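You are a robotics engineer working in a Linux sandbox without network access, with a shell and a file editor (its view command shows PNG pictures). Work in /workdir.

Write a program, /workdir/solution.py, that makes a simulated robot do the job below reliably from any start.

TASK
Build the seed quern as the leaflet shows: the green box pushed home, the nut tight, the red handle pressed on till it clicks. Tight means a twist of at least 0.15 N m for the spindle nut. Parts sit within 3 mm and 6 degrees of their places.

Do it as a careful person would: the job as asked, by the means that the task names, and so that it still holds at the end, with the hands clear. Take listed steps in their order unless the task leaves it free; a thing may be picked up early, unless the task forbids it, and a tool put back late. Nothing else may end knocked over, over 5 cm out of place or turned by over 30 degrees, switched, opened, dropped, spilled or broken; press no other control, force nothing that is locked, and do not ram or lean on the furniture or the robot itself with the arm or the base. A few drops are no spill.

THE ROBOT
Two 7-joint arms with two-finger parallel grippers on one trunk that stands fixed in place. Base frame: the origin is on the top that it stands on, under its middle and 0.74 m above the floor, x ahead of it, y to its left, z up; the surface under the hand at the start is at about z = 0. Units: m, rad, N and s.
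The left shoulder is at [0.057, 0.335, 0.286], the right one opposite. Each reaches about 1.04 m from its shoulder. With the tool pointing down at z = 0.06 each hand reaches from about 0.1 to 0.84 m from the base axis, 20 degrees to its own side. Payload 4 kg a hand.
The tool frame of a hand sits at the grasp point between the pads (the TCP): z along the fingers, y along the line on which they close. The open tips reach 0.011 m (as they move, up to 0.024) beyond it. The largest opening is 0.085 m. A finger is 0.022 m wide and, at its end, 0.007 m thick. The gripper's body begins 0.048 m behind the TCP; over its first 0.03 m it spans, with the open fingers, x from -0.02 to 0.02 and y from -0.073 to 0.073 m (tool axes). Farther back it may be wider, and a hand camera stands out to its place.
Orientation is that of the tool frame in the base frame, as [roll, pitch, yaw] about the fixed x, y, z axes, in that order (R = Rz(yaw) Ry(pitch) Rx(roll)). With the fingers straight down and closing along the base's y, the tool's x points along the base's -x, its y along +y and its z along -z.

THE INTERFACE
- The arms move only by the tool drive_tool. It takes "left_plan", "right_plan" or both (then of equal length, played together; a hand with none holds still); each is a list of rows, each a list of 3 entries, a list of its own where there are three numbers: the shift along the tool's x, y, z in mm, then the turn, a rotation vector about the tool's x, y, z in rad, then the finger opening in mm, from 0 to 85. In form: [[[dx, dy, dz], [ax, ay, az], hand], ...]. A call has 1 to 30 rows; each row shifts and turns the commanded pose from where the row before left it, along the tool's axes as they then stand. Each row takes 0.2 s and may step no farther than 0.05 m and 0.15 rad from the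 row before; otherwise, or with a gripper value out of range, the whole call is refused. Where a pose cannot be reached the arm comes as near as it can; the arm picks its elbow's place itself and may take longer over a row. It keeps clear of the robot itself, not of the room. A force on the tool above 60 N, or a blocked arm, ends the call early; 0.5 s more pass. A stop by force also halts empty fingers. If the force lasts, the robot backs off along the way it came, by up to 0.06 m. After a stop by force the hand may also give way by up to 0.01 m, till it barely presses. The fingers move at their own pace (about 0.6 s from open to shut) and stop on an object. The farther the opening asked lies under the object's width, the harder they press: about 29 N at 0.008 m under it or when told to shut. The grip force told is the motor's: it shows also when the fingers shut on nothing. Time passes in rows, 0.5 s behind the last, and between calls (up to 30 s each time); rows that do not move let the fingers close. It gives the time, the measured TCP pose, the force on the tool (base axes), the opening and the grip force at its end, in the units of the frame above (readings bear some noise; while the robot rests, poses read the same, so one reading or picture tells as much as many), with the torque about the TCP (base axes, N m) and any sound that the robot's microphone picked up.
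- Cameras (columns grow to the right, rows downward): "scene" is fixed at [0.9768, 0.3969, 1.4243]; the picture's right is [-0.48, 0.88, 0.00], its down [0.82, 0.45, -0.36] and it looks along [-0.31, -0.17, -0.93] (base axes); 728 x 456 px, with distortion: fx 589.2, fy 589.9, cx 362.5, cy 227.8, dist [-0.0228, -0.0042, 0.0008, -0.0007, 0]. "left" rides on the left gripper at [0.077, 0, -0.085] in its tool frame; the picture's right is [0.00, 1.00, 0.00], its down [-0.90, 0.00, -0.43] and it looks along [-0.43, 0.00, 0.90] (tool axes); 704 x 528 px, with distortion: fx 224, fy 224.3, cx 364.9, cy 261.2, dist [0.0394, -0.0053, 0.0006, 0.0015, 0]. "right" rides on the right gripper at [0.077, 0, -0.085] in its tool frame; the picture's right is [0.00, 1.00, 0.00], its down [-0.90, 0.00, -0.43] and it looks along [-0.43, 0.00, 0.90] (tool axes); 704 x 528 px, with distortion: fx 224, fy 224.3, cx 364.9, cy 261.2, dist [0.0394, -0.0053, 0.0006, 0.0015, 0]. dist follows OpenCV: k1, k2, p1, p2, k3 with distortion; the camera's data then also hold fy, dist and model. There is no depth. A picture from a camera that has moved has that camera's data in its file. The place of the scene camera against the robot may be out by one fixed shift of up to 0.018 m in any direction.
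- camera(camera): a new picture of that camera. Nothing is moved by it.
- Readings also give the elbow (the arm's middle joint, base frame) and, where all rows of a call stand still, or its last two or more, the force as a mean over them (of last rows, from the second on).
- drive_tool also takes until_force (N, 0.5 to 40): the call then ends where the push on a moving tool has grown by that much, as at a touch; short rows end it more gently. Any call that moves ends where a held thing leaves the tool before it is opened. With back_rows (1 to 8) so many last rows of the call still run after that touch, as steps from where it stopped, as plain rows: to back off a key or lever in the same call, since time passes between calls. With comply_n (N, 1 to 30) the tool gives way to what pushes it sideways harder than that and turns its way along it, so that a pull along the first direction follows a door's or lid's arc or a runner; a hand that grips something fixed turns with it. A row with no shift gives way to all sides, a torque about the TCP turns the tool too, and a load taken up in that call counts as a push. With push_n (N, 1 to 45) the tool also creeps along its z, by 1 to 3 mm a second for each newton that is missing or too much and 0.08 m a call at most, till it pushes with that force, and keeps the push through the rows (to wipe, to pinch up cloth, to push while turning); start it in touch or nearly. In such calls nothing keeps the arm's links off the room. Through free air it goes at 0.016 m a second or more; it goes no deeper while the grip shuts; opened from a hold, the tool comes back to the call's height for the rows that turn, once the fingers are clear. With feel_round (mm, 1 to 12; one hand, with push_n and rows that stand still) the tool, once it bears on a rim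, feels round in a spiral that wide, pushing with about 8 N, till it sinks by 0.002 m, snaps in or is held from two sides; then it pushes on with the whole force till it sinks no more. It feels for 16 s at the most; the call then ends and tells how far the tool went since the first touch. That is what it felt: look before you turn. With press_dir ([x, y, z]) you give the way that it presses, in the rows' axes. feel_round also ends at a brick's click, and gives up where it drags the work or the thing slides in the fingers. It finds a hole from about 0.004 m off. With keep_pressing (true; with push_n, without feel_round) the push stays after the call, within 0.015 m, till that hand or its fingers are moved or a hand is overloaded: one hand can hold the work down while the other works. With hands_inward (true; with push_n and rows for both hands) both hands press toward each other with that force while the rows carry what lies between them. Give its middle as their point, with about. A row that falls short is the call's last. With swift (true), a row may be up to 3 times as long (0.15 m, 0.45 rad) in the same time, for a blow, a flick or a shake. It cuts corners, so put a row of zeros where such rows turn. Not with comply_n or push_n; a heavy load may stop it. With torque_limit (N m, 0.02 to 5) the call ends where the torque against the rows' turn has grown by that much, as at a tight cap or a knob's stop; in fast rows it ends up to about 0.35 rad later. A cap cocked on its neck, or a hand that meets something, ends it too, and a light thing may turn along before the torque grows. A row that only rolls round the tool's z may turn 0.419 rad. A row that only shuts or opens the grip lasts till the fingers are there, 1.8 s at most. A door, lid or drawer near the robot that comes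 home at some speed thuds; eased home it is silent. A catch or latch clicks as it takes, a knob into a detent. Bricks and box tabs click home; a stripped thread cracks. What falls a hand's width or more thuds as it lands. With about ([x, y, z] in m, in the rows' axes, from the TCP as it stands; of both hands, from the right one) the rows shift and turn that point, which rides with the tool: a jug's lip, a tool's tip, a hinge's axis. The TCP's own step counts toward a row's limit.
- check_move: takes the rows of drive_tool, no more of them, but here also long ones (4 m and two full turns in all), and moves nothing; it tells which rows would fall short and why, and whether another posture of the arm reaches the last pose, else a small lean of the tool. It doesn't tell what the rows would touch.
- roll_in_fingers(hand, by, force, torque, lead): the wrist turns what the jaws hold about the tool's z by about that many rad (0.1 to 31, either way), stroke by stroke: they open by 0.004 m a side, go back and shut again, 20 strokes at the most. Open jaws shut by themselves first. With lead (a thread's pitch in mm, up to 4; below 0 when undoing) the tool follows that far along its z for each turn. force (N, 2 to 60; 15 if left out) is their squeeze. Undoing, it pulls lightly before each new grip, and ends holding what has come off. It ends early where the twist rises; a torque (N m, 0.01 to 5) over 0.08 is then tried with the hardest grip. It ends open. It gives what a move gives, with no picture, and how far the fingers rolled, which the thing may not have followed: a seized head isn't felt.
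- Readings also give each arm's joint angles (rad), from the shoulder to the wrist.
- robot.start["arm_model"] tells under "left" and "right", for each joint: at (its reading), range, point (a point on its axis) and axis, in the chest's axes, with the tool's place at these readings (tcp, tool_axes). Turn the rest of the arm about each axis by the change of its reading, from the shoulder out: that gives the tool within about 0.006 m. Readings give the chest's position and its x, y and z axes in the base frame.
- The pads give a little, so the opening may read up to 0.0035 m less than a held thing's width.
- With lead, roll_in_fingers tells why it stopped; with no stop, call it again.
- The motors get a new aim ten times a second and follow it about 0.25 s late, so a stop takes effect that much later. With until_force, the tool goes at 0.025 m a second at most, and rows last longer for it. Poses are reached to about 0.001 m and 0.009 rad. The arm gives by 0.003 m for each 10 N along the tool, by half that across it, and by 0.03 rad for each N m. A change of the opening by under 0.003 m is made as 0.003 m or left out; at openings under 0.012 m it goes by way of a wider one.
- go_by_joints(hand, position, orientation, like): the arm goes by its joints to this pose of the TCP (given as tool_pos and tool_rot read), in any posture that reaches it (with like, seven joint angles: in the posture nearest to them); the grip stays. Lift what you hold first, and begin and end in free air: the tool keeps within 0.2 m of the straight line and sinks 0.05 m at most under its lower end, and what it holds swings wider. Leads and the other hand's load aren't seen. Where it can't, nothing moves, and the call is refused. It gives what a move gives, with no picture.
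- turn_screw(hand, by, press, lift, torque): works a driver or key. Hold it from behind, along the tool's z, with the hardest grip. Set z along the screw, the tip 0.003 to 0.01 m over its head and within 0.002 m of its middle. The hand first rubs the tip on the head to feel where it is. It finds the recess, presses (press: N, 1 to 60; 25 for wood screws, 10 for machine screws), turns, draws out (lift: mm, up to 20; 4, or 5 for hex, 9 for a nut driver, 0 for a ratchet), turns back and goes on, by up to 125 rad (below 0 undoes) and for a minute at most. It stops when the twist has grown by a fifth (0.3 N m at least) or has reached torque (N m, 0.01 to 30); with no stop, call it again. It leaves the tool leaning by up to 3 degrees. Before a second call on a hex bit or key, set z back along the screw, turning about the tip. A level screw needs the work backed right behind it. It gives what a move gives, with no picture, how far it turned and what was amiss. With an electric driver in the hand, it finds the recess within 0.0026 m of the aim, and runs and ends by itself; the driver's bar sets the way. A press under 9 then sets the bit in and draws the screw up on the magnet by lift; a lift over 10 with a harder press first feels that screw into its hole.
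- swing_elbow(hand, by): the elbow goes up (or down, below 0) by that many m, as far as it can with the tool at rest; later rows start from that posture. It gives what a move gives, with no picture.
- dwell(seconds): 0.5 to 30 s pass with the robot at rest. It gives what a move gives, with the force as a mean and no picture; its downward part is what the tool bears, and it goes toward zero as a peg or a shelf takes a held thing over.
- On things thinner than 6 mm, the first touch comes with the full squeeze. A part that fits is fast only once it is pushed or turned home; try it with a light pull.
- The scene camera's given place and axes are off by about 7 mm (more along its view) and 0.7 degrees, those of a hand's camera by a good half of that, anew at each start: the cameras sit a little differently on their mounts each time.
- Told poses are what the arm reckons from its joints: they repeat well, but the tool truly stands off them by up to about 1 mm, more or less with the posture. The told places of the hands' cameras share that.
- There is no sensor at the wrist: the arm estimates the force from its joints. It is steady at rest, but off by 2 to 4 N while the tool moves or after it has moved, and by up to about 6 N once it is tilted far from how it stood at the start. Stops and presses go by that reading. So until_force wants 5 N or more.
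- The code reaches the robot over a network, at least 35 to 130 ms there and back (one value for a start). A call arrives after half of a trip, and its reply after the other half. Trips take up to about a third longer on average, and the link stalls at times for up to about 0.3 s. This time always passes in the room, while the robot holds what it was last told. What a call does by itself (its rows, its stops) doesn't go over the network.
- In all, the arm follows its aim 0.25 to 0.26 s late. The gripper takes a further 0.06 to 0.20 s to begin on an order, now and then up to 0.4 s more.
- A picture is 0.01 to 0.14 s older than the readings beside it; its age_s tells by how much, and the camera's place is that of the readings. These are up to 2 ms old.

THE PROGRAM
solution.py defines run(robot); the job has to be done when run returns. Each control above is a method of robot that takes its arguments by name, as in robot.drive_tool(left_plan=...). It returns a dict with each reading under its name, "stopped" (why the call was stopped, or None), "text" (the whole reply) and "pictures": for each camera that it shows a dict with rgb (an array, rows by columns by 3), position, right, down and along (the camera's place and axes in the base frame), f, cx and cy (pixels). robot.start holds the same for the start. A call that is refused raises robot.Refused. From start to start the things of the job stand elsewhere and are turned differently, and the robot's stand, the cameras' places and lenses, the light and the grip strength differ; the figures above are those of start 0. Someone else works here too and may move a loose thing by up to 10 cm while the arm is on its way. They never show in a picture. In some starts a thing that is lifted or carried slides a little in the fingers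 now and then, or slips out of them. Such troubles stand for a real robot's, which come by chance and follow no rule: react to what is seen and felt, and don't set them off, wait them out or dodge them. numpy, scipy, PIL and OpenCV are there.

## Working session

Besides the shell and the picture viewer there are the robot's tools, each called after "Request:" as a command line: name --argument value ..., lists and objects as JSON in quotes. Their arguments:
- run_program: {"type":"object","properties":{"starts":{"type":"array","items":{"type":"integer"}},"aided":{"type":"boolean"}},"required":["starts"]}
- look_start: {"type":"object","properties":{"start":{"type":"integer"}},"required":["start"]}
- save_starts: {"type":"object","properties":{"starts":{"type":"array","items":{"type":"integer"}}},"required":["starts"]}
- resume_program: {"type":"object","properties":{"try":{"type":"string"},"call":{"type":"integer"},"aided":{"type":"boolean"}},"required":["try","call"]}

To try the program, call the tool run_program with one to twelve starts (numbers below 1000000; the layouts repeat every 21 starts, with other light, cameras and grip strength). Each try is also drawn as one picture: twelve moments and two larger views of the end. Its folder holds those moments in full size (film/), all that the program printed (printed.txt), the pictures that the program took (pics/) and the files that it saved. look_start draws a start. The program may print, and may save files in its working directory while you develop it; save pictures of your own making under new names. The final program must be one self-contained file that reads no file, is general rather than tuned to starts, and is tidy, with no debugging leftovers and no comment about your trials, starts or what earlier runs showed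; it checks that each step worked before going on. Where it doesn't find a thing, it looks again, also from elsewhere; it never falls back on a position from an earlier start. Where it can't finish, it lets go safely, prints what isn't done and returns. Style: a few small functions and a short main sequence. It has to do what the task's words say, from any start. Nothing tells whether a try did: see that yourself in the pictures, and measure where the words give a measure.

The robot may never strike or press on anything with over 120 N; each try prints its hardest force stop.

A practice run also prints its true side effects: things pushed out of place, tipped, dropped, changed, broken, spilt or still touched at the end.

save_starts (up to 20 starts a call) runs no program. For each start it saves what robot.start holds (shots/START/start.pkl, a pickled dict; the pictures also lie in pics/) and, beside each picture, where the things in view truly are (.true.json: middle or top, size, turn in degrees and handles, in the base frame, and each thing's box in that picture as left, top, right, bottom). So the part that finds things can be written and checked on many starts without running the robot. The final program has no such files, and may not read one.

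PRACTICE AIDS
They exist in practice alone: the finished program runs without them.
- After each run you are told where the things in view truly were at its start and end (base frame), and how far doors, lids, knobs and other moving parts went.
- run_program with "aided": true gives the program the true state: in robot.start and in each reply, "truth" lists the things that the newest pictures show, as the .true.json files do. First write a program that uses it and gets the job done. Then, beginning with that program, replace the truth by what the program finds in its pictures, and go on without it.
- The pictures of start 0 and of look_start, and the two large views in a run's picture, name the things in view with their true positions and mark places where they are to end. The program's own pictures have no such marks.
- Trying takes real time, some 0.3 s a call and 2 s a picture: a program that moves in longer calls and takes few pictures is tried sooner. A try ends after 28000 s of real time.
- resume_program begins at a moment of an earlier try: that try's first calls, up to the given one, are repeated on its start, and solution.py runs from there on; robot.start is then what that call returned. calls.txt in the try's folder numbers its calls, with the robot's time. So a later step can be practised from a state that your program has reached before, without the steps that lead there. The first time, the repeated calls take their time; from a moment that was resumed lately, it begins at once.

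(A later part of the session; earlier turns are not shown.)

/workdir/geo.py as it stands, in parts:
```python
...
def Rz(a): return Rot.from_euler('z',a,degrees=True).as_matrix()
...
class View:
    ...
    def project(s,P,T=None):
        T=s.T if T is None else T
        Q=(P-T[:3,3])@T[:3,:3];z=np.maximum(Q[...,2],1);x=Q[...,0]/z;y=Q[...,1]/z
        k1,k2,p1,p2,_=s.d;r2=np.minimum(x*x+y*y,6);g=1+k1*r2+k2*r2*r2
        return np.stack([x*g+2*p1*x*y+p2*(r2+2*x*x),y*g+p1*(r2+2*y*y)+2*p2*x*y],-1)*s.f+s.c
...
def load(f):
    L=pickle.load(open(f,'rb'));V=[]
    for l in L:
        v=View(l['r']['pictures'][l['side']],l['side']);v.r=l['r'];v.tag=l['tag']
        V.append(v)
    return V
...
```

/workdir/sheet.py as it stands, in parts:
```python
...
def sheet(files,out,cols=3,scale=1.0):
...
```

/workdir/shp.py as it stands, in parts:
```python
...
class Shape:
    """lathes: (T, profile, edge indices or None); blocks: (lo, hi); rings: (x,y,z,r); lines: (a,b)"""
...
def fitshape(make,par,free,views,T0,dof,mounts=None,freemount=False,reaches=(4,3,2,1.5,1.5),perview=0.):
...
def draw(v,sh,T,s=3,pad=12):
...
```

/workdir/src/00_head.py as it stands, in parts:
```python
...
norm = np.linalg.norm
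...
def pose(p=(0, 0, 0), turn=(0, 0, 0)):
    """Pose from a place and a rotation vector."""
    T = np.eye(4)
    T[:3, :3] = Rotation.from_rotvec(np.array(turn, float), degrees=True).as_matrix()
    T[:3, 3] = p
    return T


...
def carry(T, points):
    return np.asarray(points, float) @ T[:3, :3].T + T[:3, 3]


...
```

View /workdir/v/lay1.png

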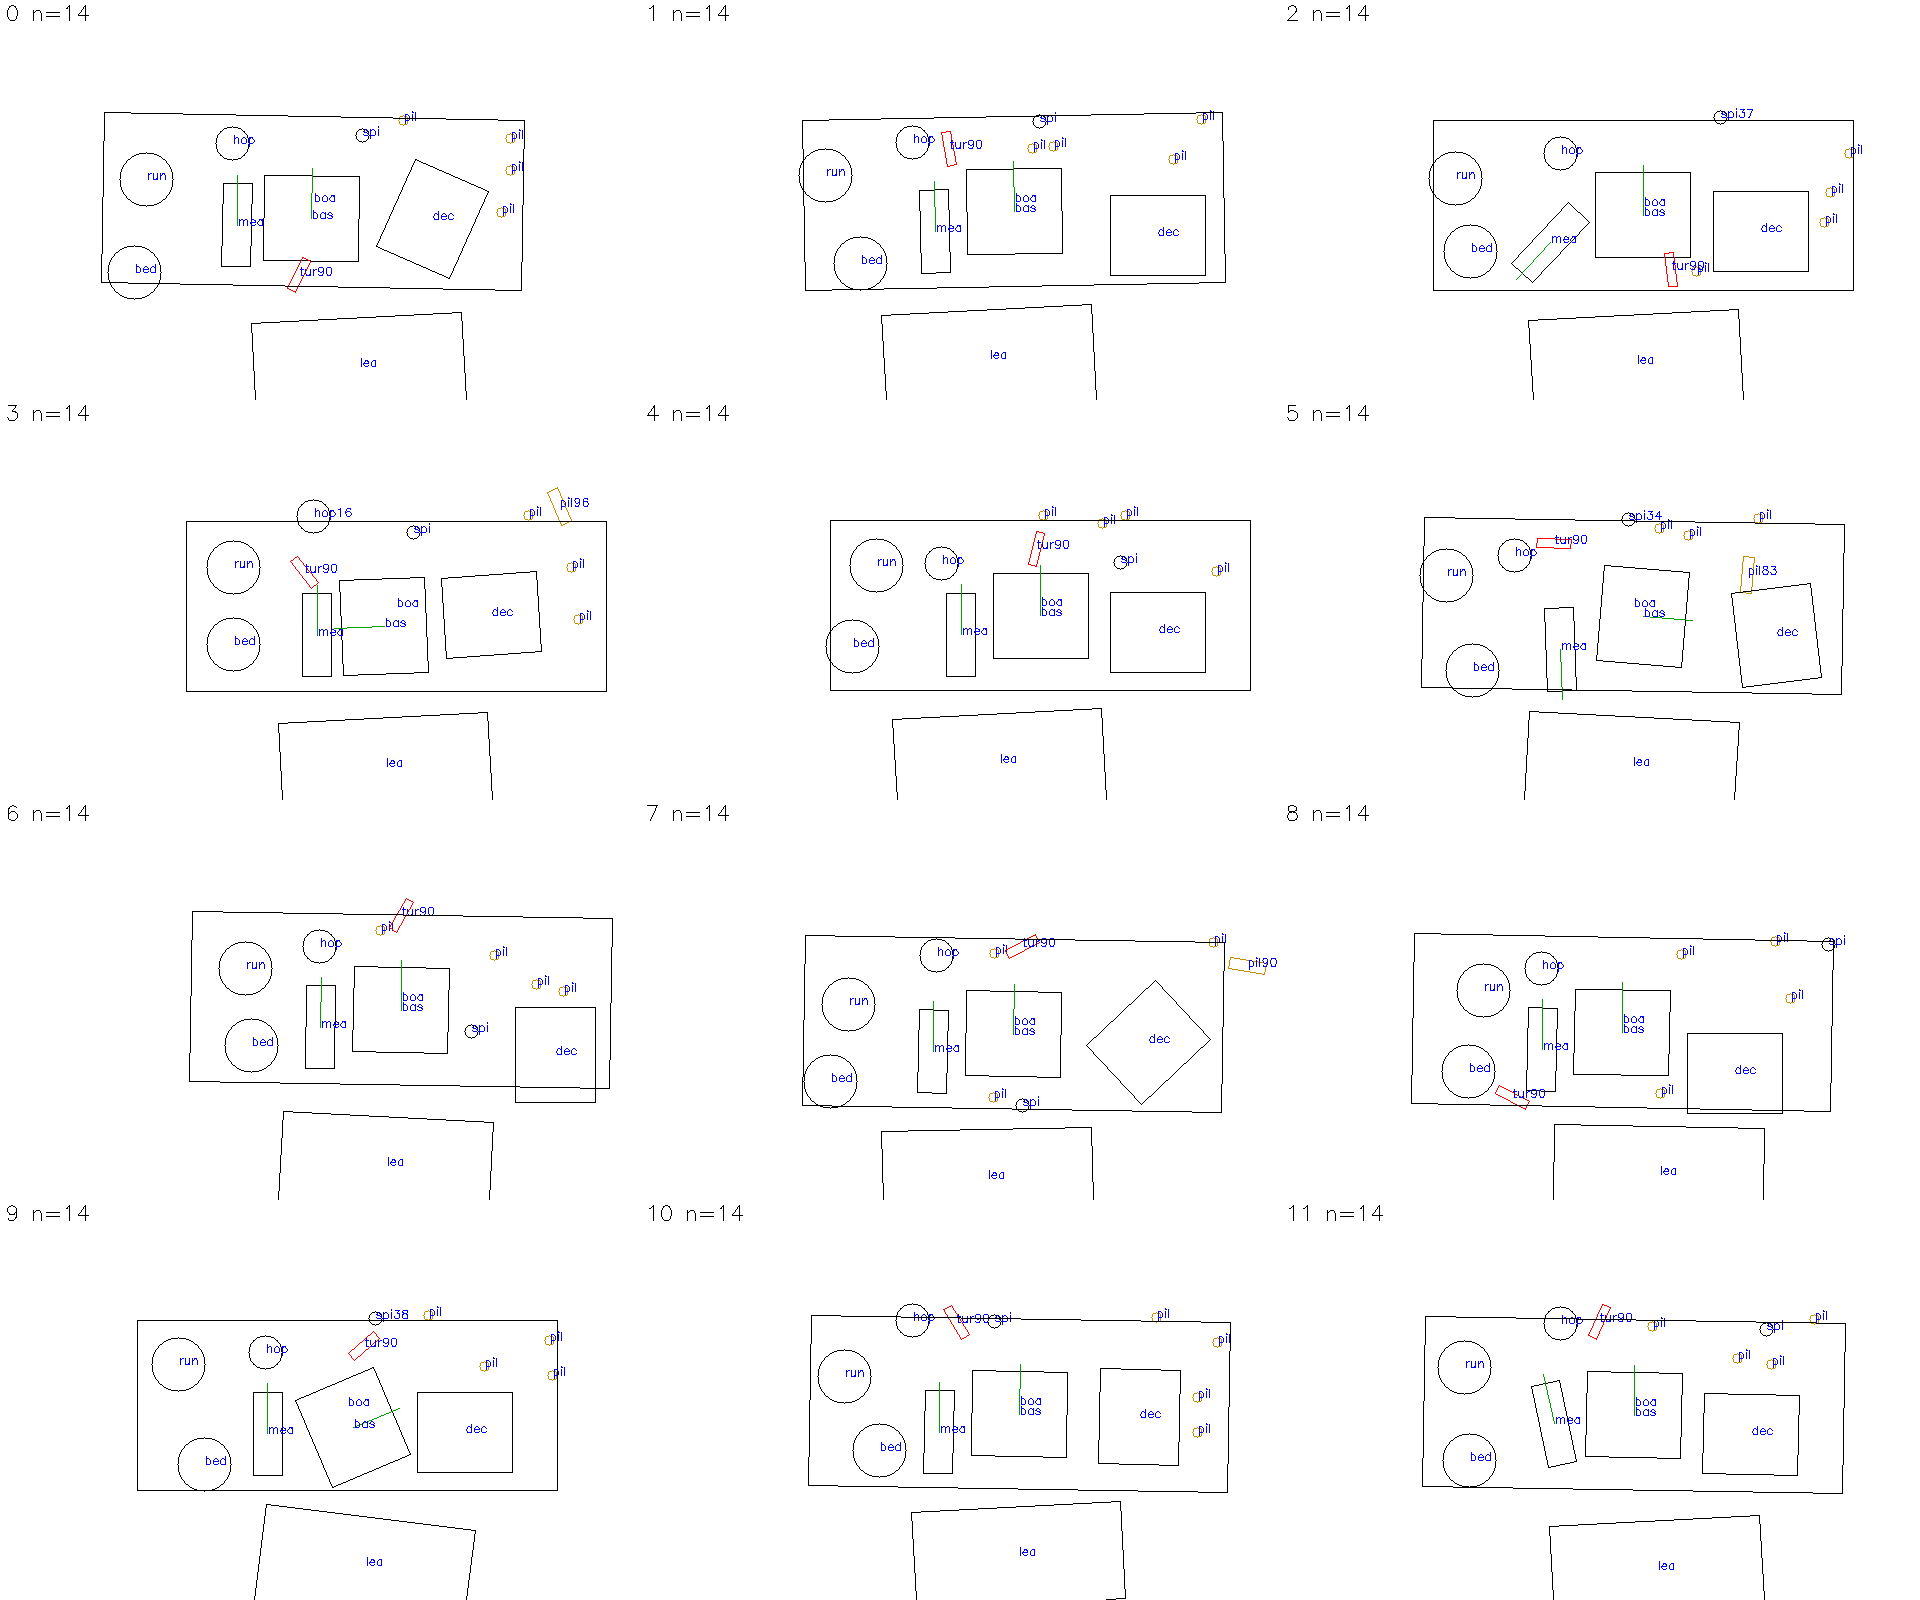

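View /workdir/v/lay2.png

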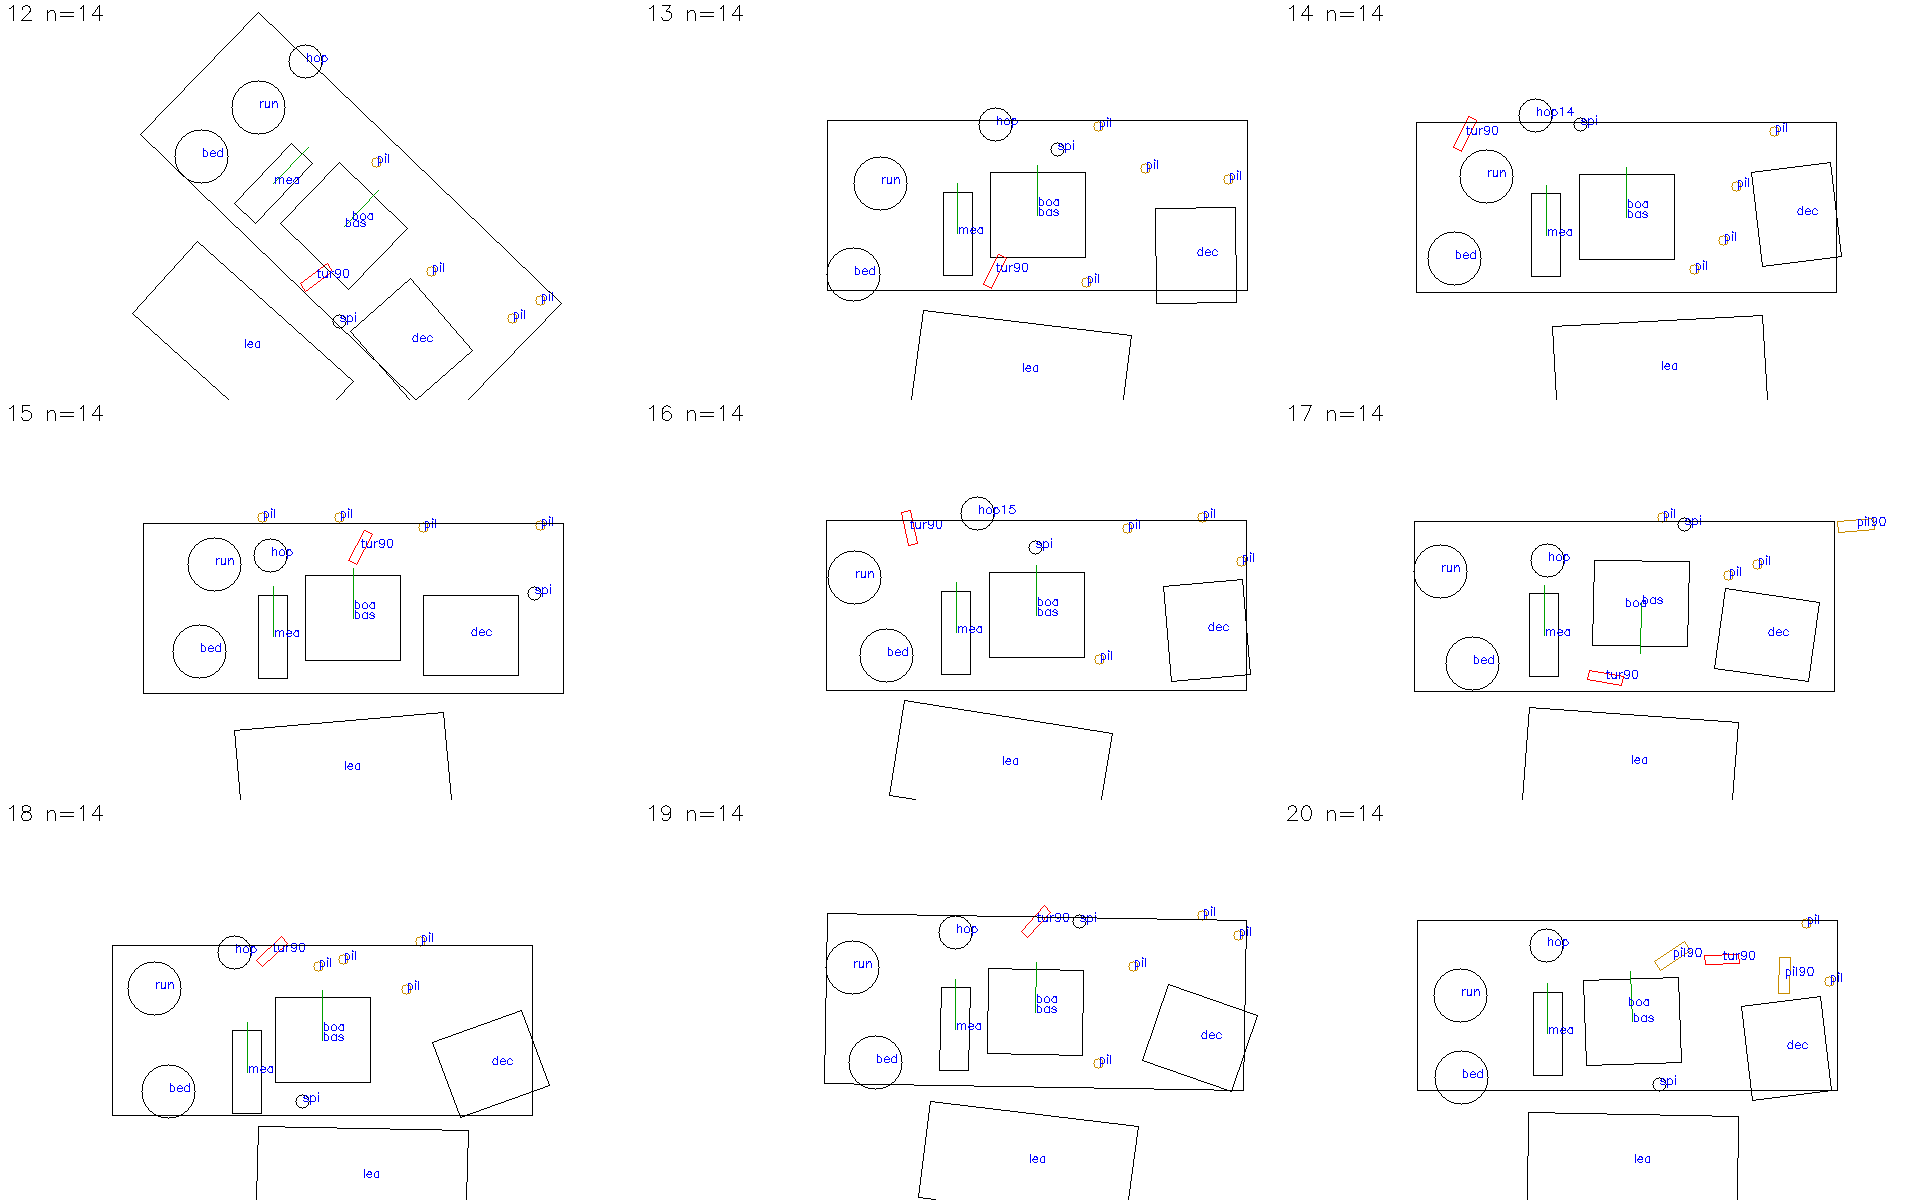

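```bash
cd /workdir && cat sheet.py && cat > t5.py <<'E'
from shp import *
from sheet import sheet
import glob
D=pickle.load(open(glob.glob(f'runs/*start26/survey.pkl')[0],'rb'))
sheet([l['pic']['rgb'][...,::-1].copy() for l in D['log'] if l['tag']=='survey'],'v/a.png',3,.9)
V=load('runs/005_start0/scan.pkl');m=pickle.load(open('he2.pkl','rb'))
ims=[]
for i,p in [(k,(679,-66,45)) for k in range(35,39)]+[(k,(370,143,18)) for k in range(39,43)]:
    v=V[i];v.T=v.told@m[v.side]
    cands=[(679,-66,45),(579,-281,45),(495,-262,45),(644,-280,45)] if i<39 else [p]
    p=min(cands,key=lambda q:np.linalg.norm(v.project(np.array(q,float))-[365,250]))
    u=v.project(np.array(p,float)).astype(int);print(i,v.tag,v.side,p,u,v.T[:3,3].round())
    ims.append(cv2.resize(cv2.getRectSubPix(v.rgb,(130,130),tuple(map(float,u)))[...,::-1],None,fx=3.5,fy=3.5,interpolation=cv2.INTER_CUBIC))
sheet(ims,'v/b.png',4)
E
python3 t5.py
```

```text
import cv2,numpy as np,sys
def sheet(files,out,cols=3,scale=1.0):
    ims=[cv2.imread(f) if isinstance(f,str) else f for f in files]
    ims=[cv2.resize(i,None,fx=scale,fy=scale,interpolation=cv2.INTER_AREA if scale<1 else cv2.INTER_CUBIC) for i in ims]
    h=max(i.shape[0] for i in ims);w=max(i.shape[1] for i in ims)
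    rows=(len(ims)+cols-1)//cols
    S=np.zeros((rows*h,cols*w,3),np.uint8)
    for k,i in enumerate(ims):
        r,c=divmod(k,cols);S[r*h:r*h+i.shape[0],c*w:c*w+i.shape[1]]=i
    cv2.imwrite(out,S)
if __name__=='__main__':
    sheet(sys.argv[4:],sys.argv[1],int(sys.argv[2]),float(sys.argv[3]))
35 pillar right (679, -66, 45) [366 283] [765. -65. 187.]
36 pillar right (679, -66, 45) [365 258] [776. -66. 200.]
37 pillar right (679, -66, 45) [363 253] [772. -61. 198.]
38 pillar right (679, -66, 45) [366 246] [ 680. -181.  137.]
39 turning handle right (370, 143, 18) [367 270] [436. 145. 142.]
40 turning handle right (370, 143, 18) [365 272] [370. 209. 141.]
41 turning handle right (370, 143, 18) [366 272] [372.  77. 141.]
42 turning handle right (370, 143, 18) [368 245] [462.  93. 102.]
```

View /workdir/v/a.png

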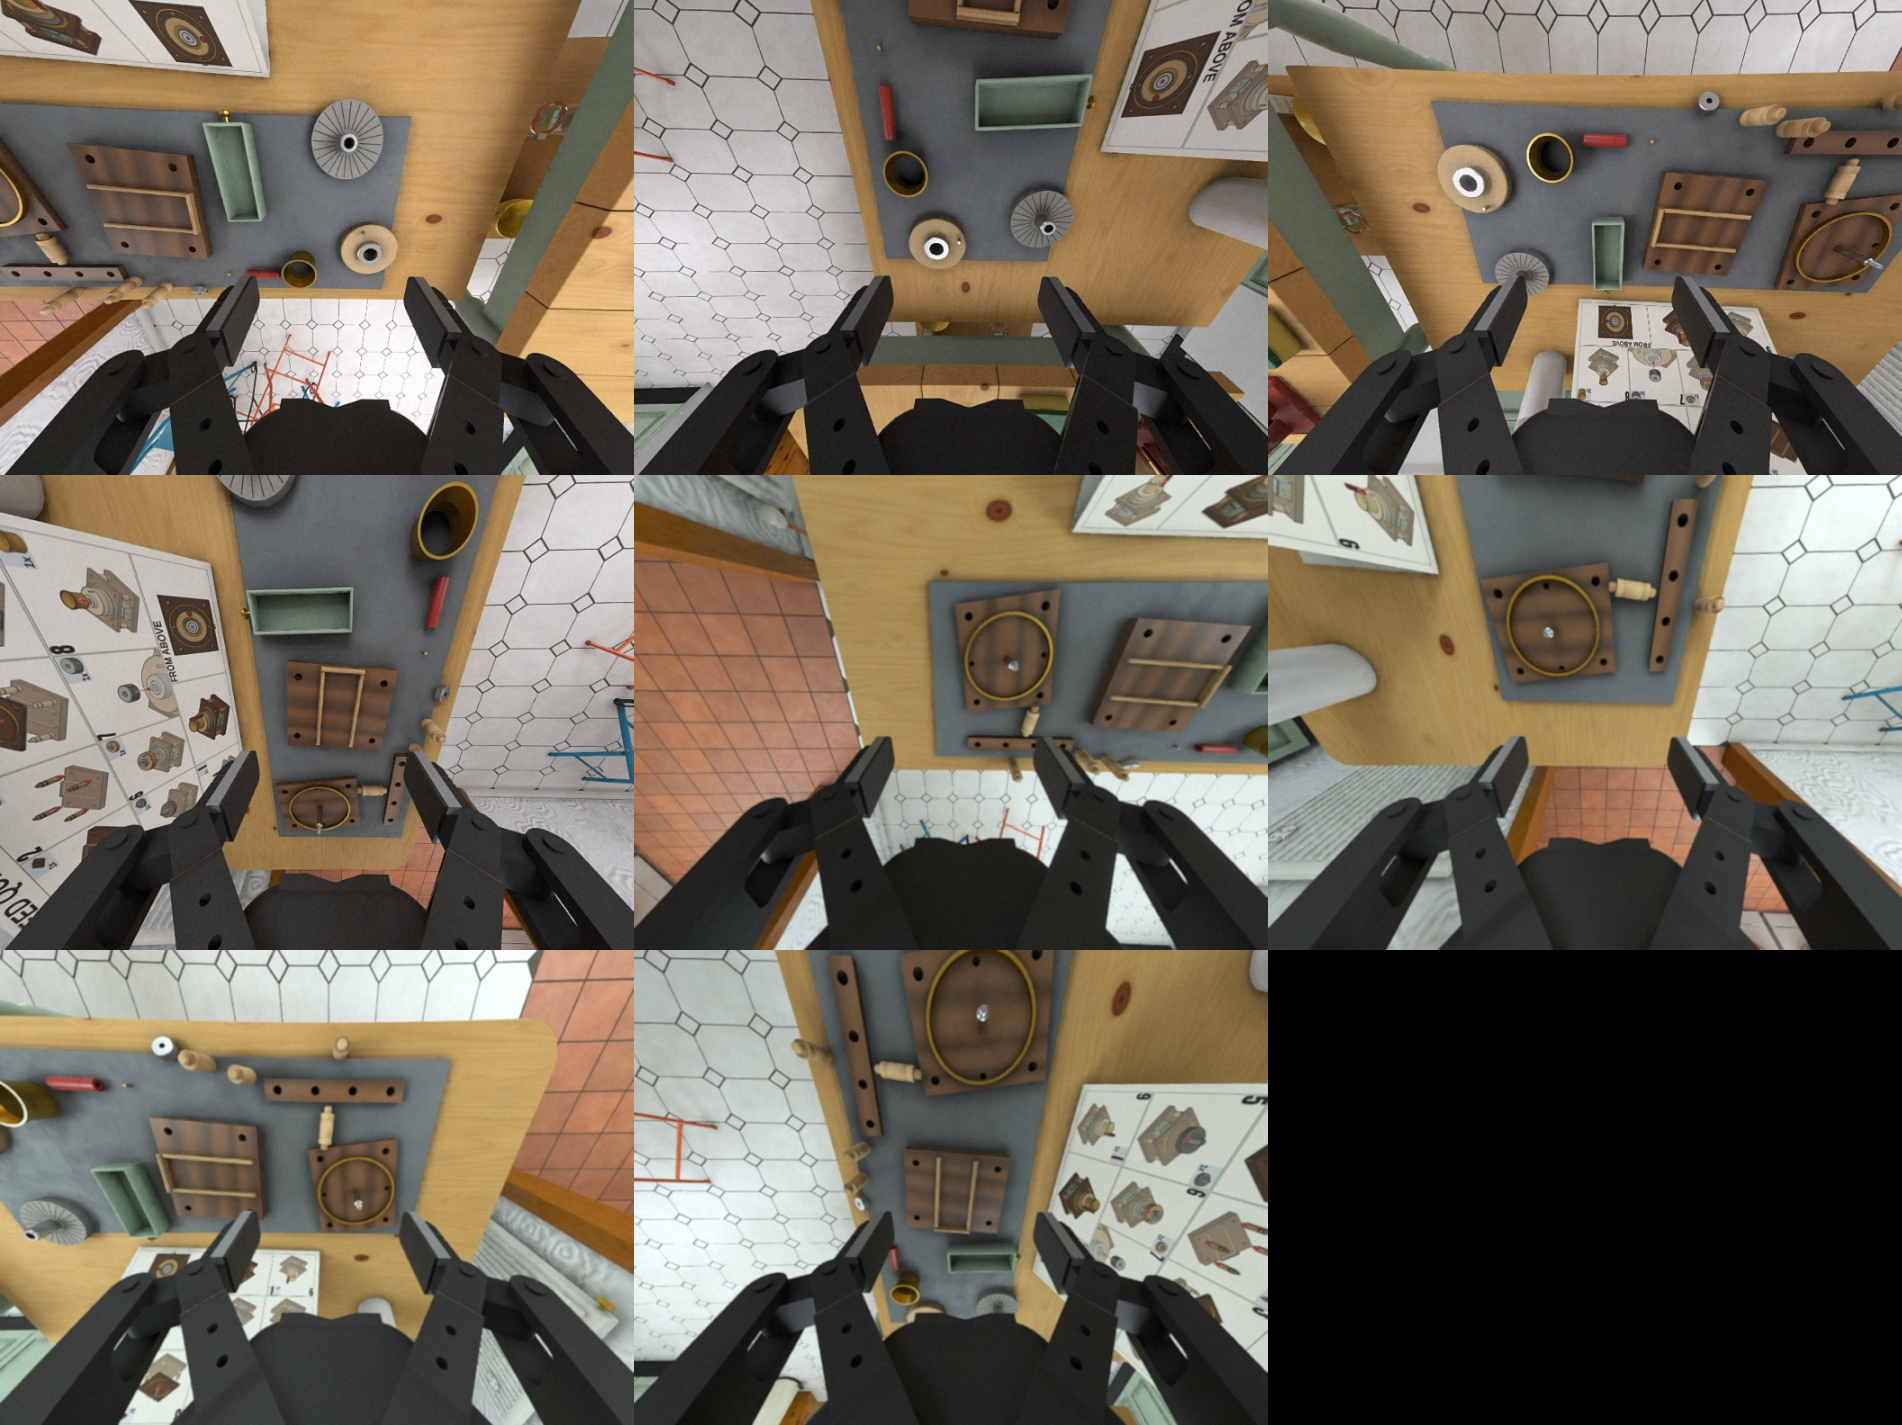

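View /workdir/v/b.png

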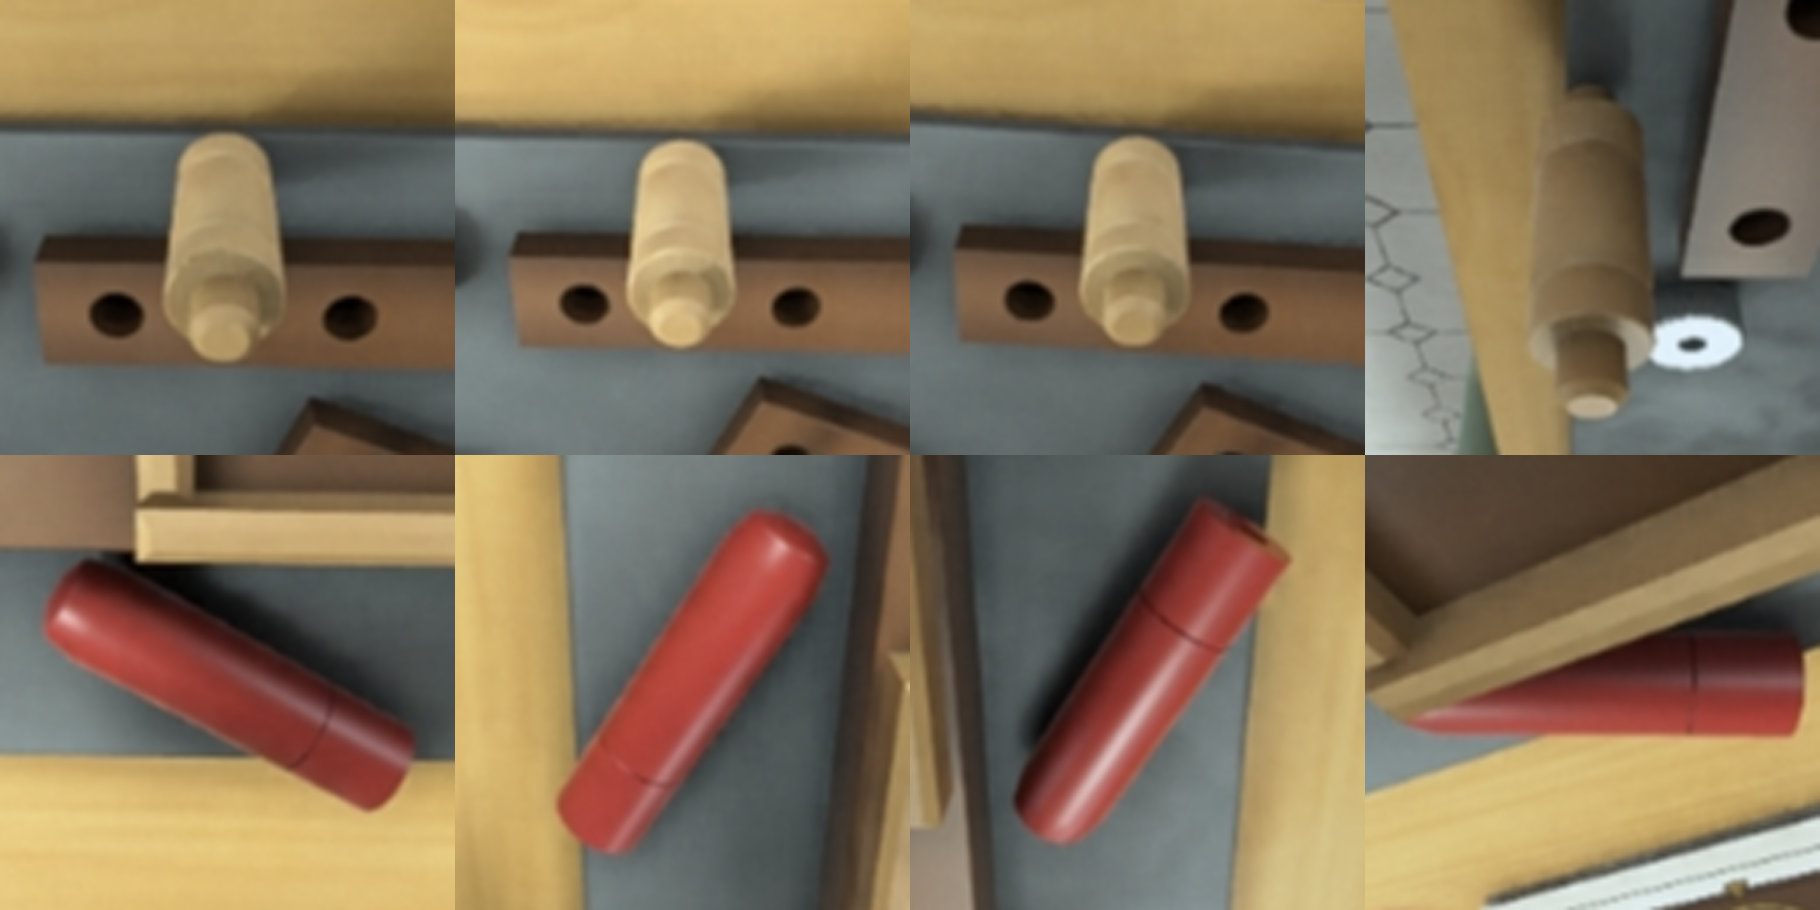

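```bash
cd /workdir && cat > t6.py <<'E'
from shp import *
from sheet import sheet
V=load('runs/005_start0/scan.pkl');mounts=pickle.load(open('he2.pkl','rb'))
I4=np.eye(4);ims=[]
def run(name,make,par,fix,idx,T,dof,show):
    print(name);vs=[V[i] for i in idx]
    p,T,_=fitshape(make,par,[],vs,T,dof,mounts,False,(6,4))
    p,T,_=fitshape(make,par,[k for k in par if k not in fix],vs,T,dof,mounts,False,(4,3,2,2,1.5,1.5),perview=30)
    ims.extend(draw(V[i],make(**p),T,480) for i in show)
def pil(R,Rm,r,rt,L,s,c,m): return Shape([(I4,[(0,0),(rt,0),(r,c),(r,s),(R,s),(R,m),(Rm,m),(Rm,L-m),(R,L-m),(R,L-s),(r,L-s),(r,L-c),(rt,L-c*0),(0,L)],([1,2,4,9,10,11,12],[2,4,6,8,10]))])
run('pillar',pil,dict(R=11,Rm=10.5,r=6,rt=4.5,L=72,s=12,c=3,m=22),['m'],(35,36,37,38),pose((679,-66,9)),[0,1],(35,36,37,38))
def han(R,L,c,rt,g,b): return Shape([(I4,[(b,0),(R,0),(R,g),(R,L-c),(rt,L),(0,L)],([0,1,2,4],[1,2,3]))])
T=pose((370,143,18),Rz(63)@Rot.from_euler('y',90,degrees=True).as_matrix())@pose((0,0,-34))
T2=pose((370,143,18),Rz(63+180)@Rot.from_euler('y',90,degrees=True).as_matrix())@pose((0,0,-34))
T3=pose((370,143,18),Rz(153)@Rot.from_euler('y',90,degrees=True).as_matrix())@pose((0,0,-34))
T4=pose((370,143,18),Rz(153+180)@Rot.from_euler('y',90,degrees=True).as_matrix())@pose((0,0,-34))
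for t in (T,T2,T3,T4): print(V[39].project(carry(t,np.array([[0,0,0],[0,0,68.]])),V[39].told).round())
run('handle',han,dict(R=9,L=68,c=5,rt=6,g=17,b=3),[],(39,40,41),T4,[0,1,2,3,4],(39,40,41,42))
sheet(ims,'v/a.png',4)
E
python3 t6.py
```

```text
pillar
med 0.547 n 1253 pos [679.02 -64.91   9.  ] [0. 0. 0.] {'R': 11.0, 'Rm': 10.5, 'r': 6.0, 'rt': 4.5, 'L': 72.0, 's': 12.0, 'c': 3.0, 'm': 22.0}
med 0.159 n 1276 pos [679.35 -64.97   9.  ] [0. 0. 0.] {'R': 10.99, 'Rm': 11.09, 'r': 6.02, 'rt': 4.06, 'L': 72.49, 's': 11.21, 'c': 2.18, 'm': 22.0}
[[-0.   -0.07 -0.02  0.09]
 [-0.05 -0.01  0.03  0.03]
 [ 0.01  0.09  0.03 -0.11]]
[[412. 290.]
 [317. 247.]]
[[317. 247.]
 [412. 290.]]
[[393. 223.]
 [344. 308.]]
[[344. 308.]
 [393. 223.]]
handle
med 0.783 n 280 pos [339.26 159.18  16.  ] [  0.32  85.23 -27.28] {'R': 9.0, 'L': 68.0, 'c': 5.0, 'rt': 6.0, 'g': 17.0, 'b': 3.0}
med 0.33 n 185 pos [337.94 160.53  13.21] [  0.28  83.04 -27.47] {'R': 8.32, 'L': 69.6, 'c': 0.22, 'rt': 5.72, 'g': 18.07, 'b': 3.0}
[[-0.01  0.01  0.  ]
 [-0.03  0.03  0.01]
 [ 0.   -0.02  0.01]]
```

View /workdir/v/a.png

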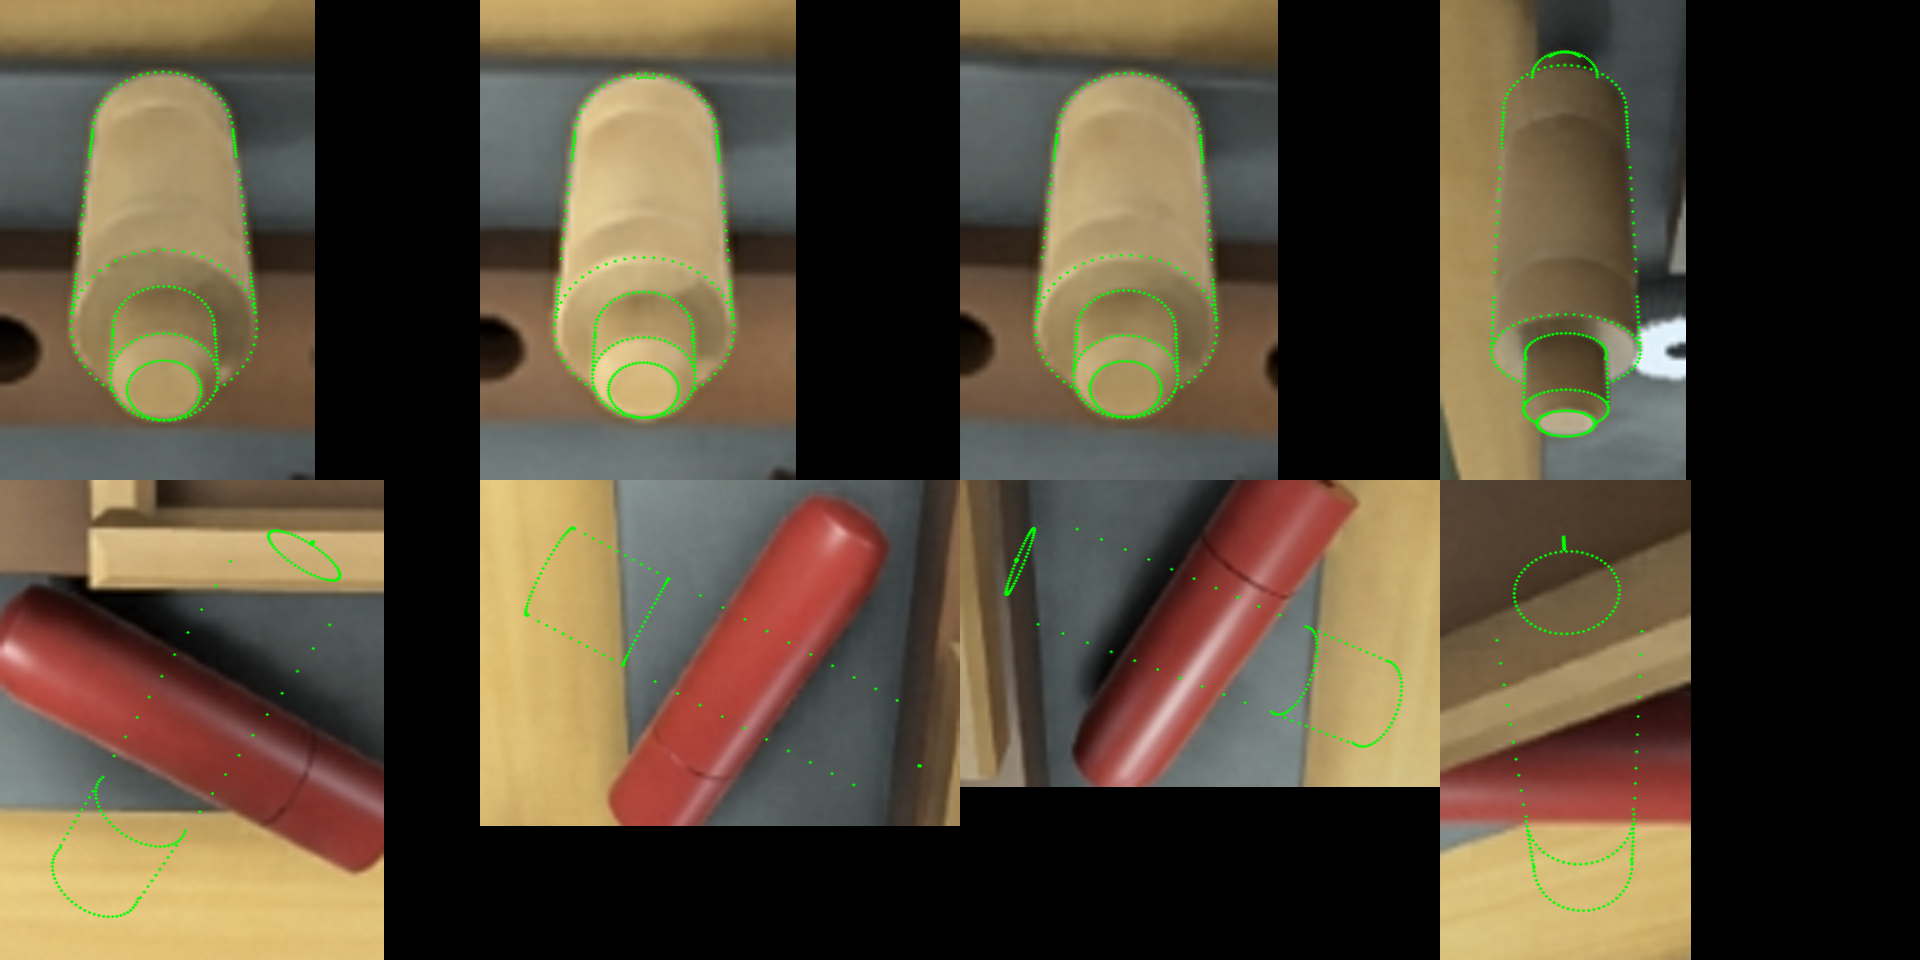

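```bash
cd /workdir && sed -i 's/(39,40,41),T4/(39,40,41),T/' t6.py && python3 t6.py | tail -5 && python3 - <<'E'
import cv2
im=cv2.imread('/workdir/v/a.png');cv2.imwrite('/workdir/v/a.png',im[480:])
E
```

```text
med 0.494 n 606 pos [352.96 113.96  18.03] [-3.6  89.88 55.53] {'R': 9.0, 'L': 68.0, 'c': 5.0, 'rt': 6.0, 'g': 17.0, 'b': 3.0}
med 0.223 n 591 pos [353.1  114.37  18.18] [-0.45 89.26 58.36] {'R': 9.03, 'L': 67.27, 'c': 3.9, 'rt': 5.34, 'g': 17.2, 'b': 4.82}
[[ 0.    0.01 -0.02]
 [ 0.   -0.   -0.  ]
 [ 0.04 -0.06  0.02]]
```

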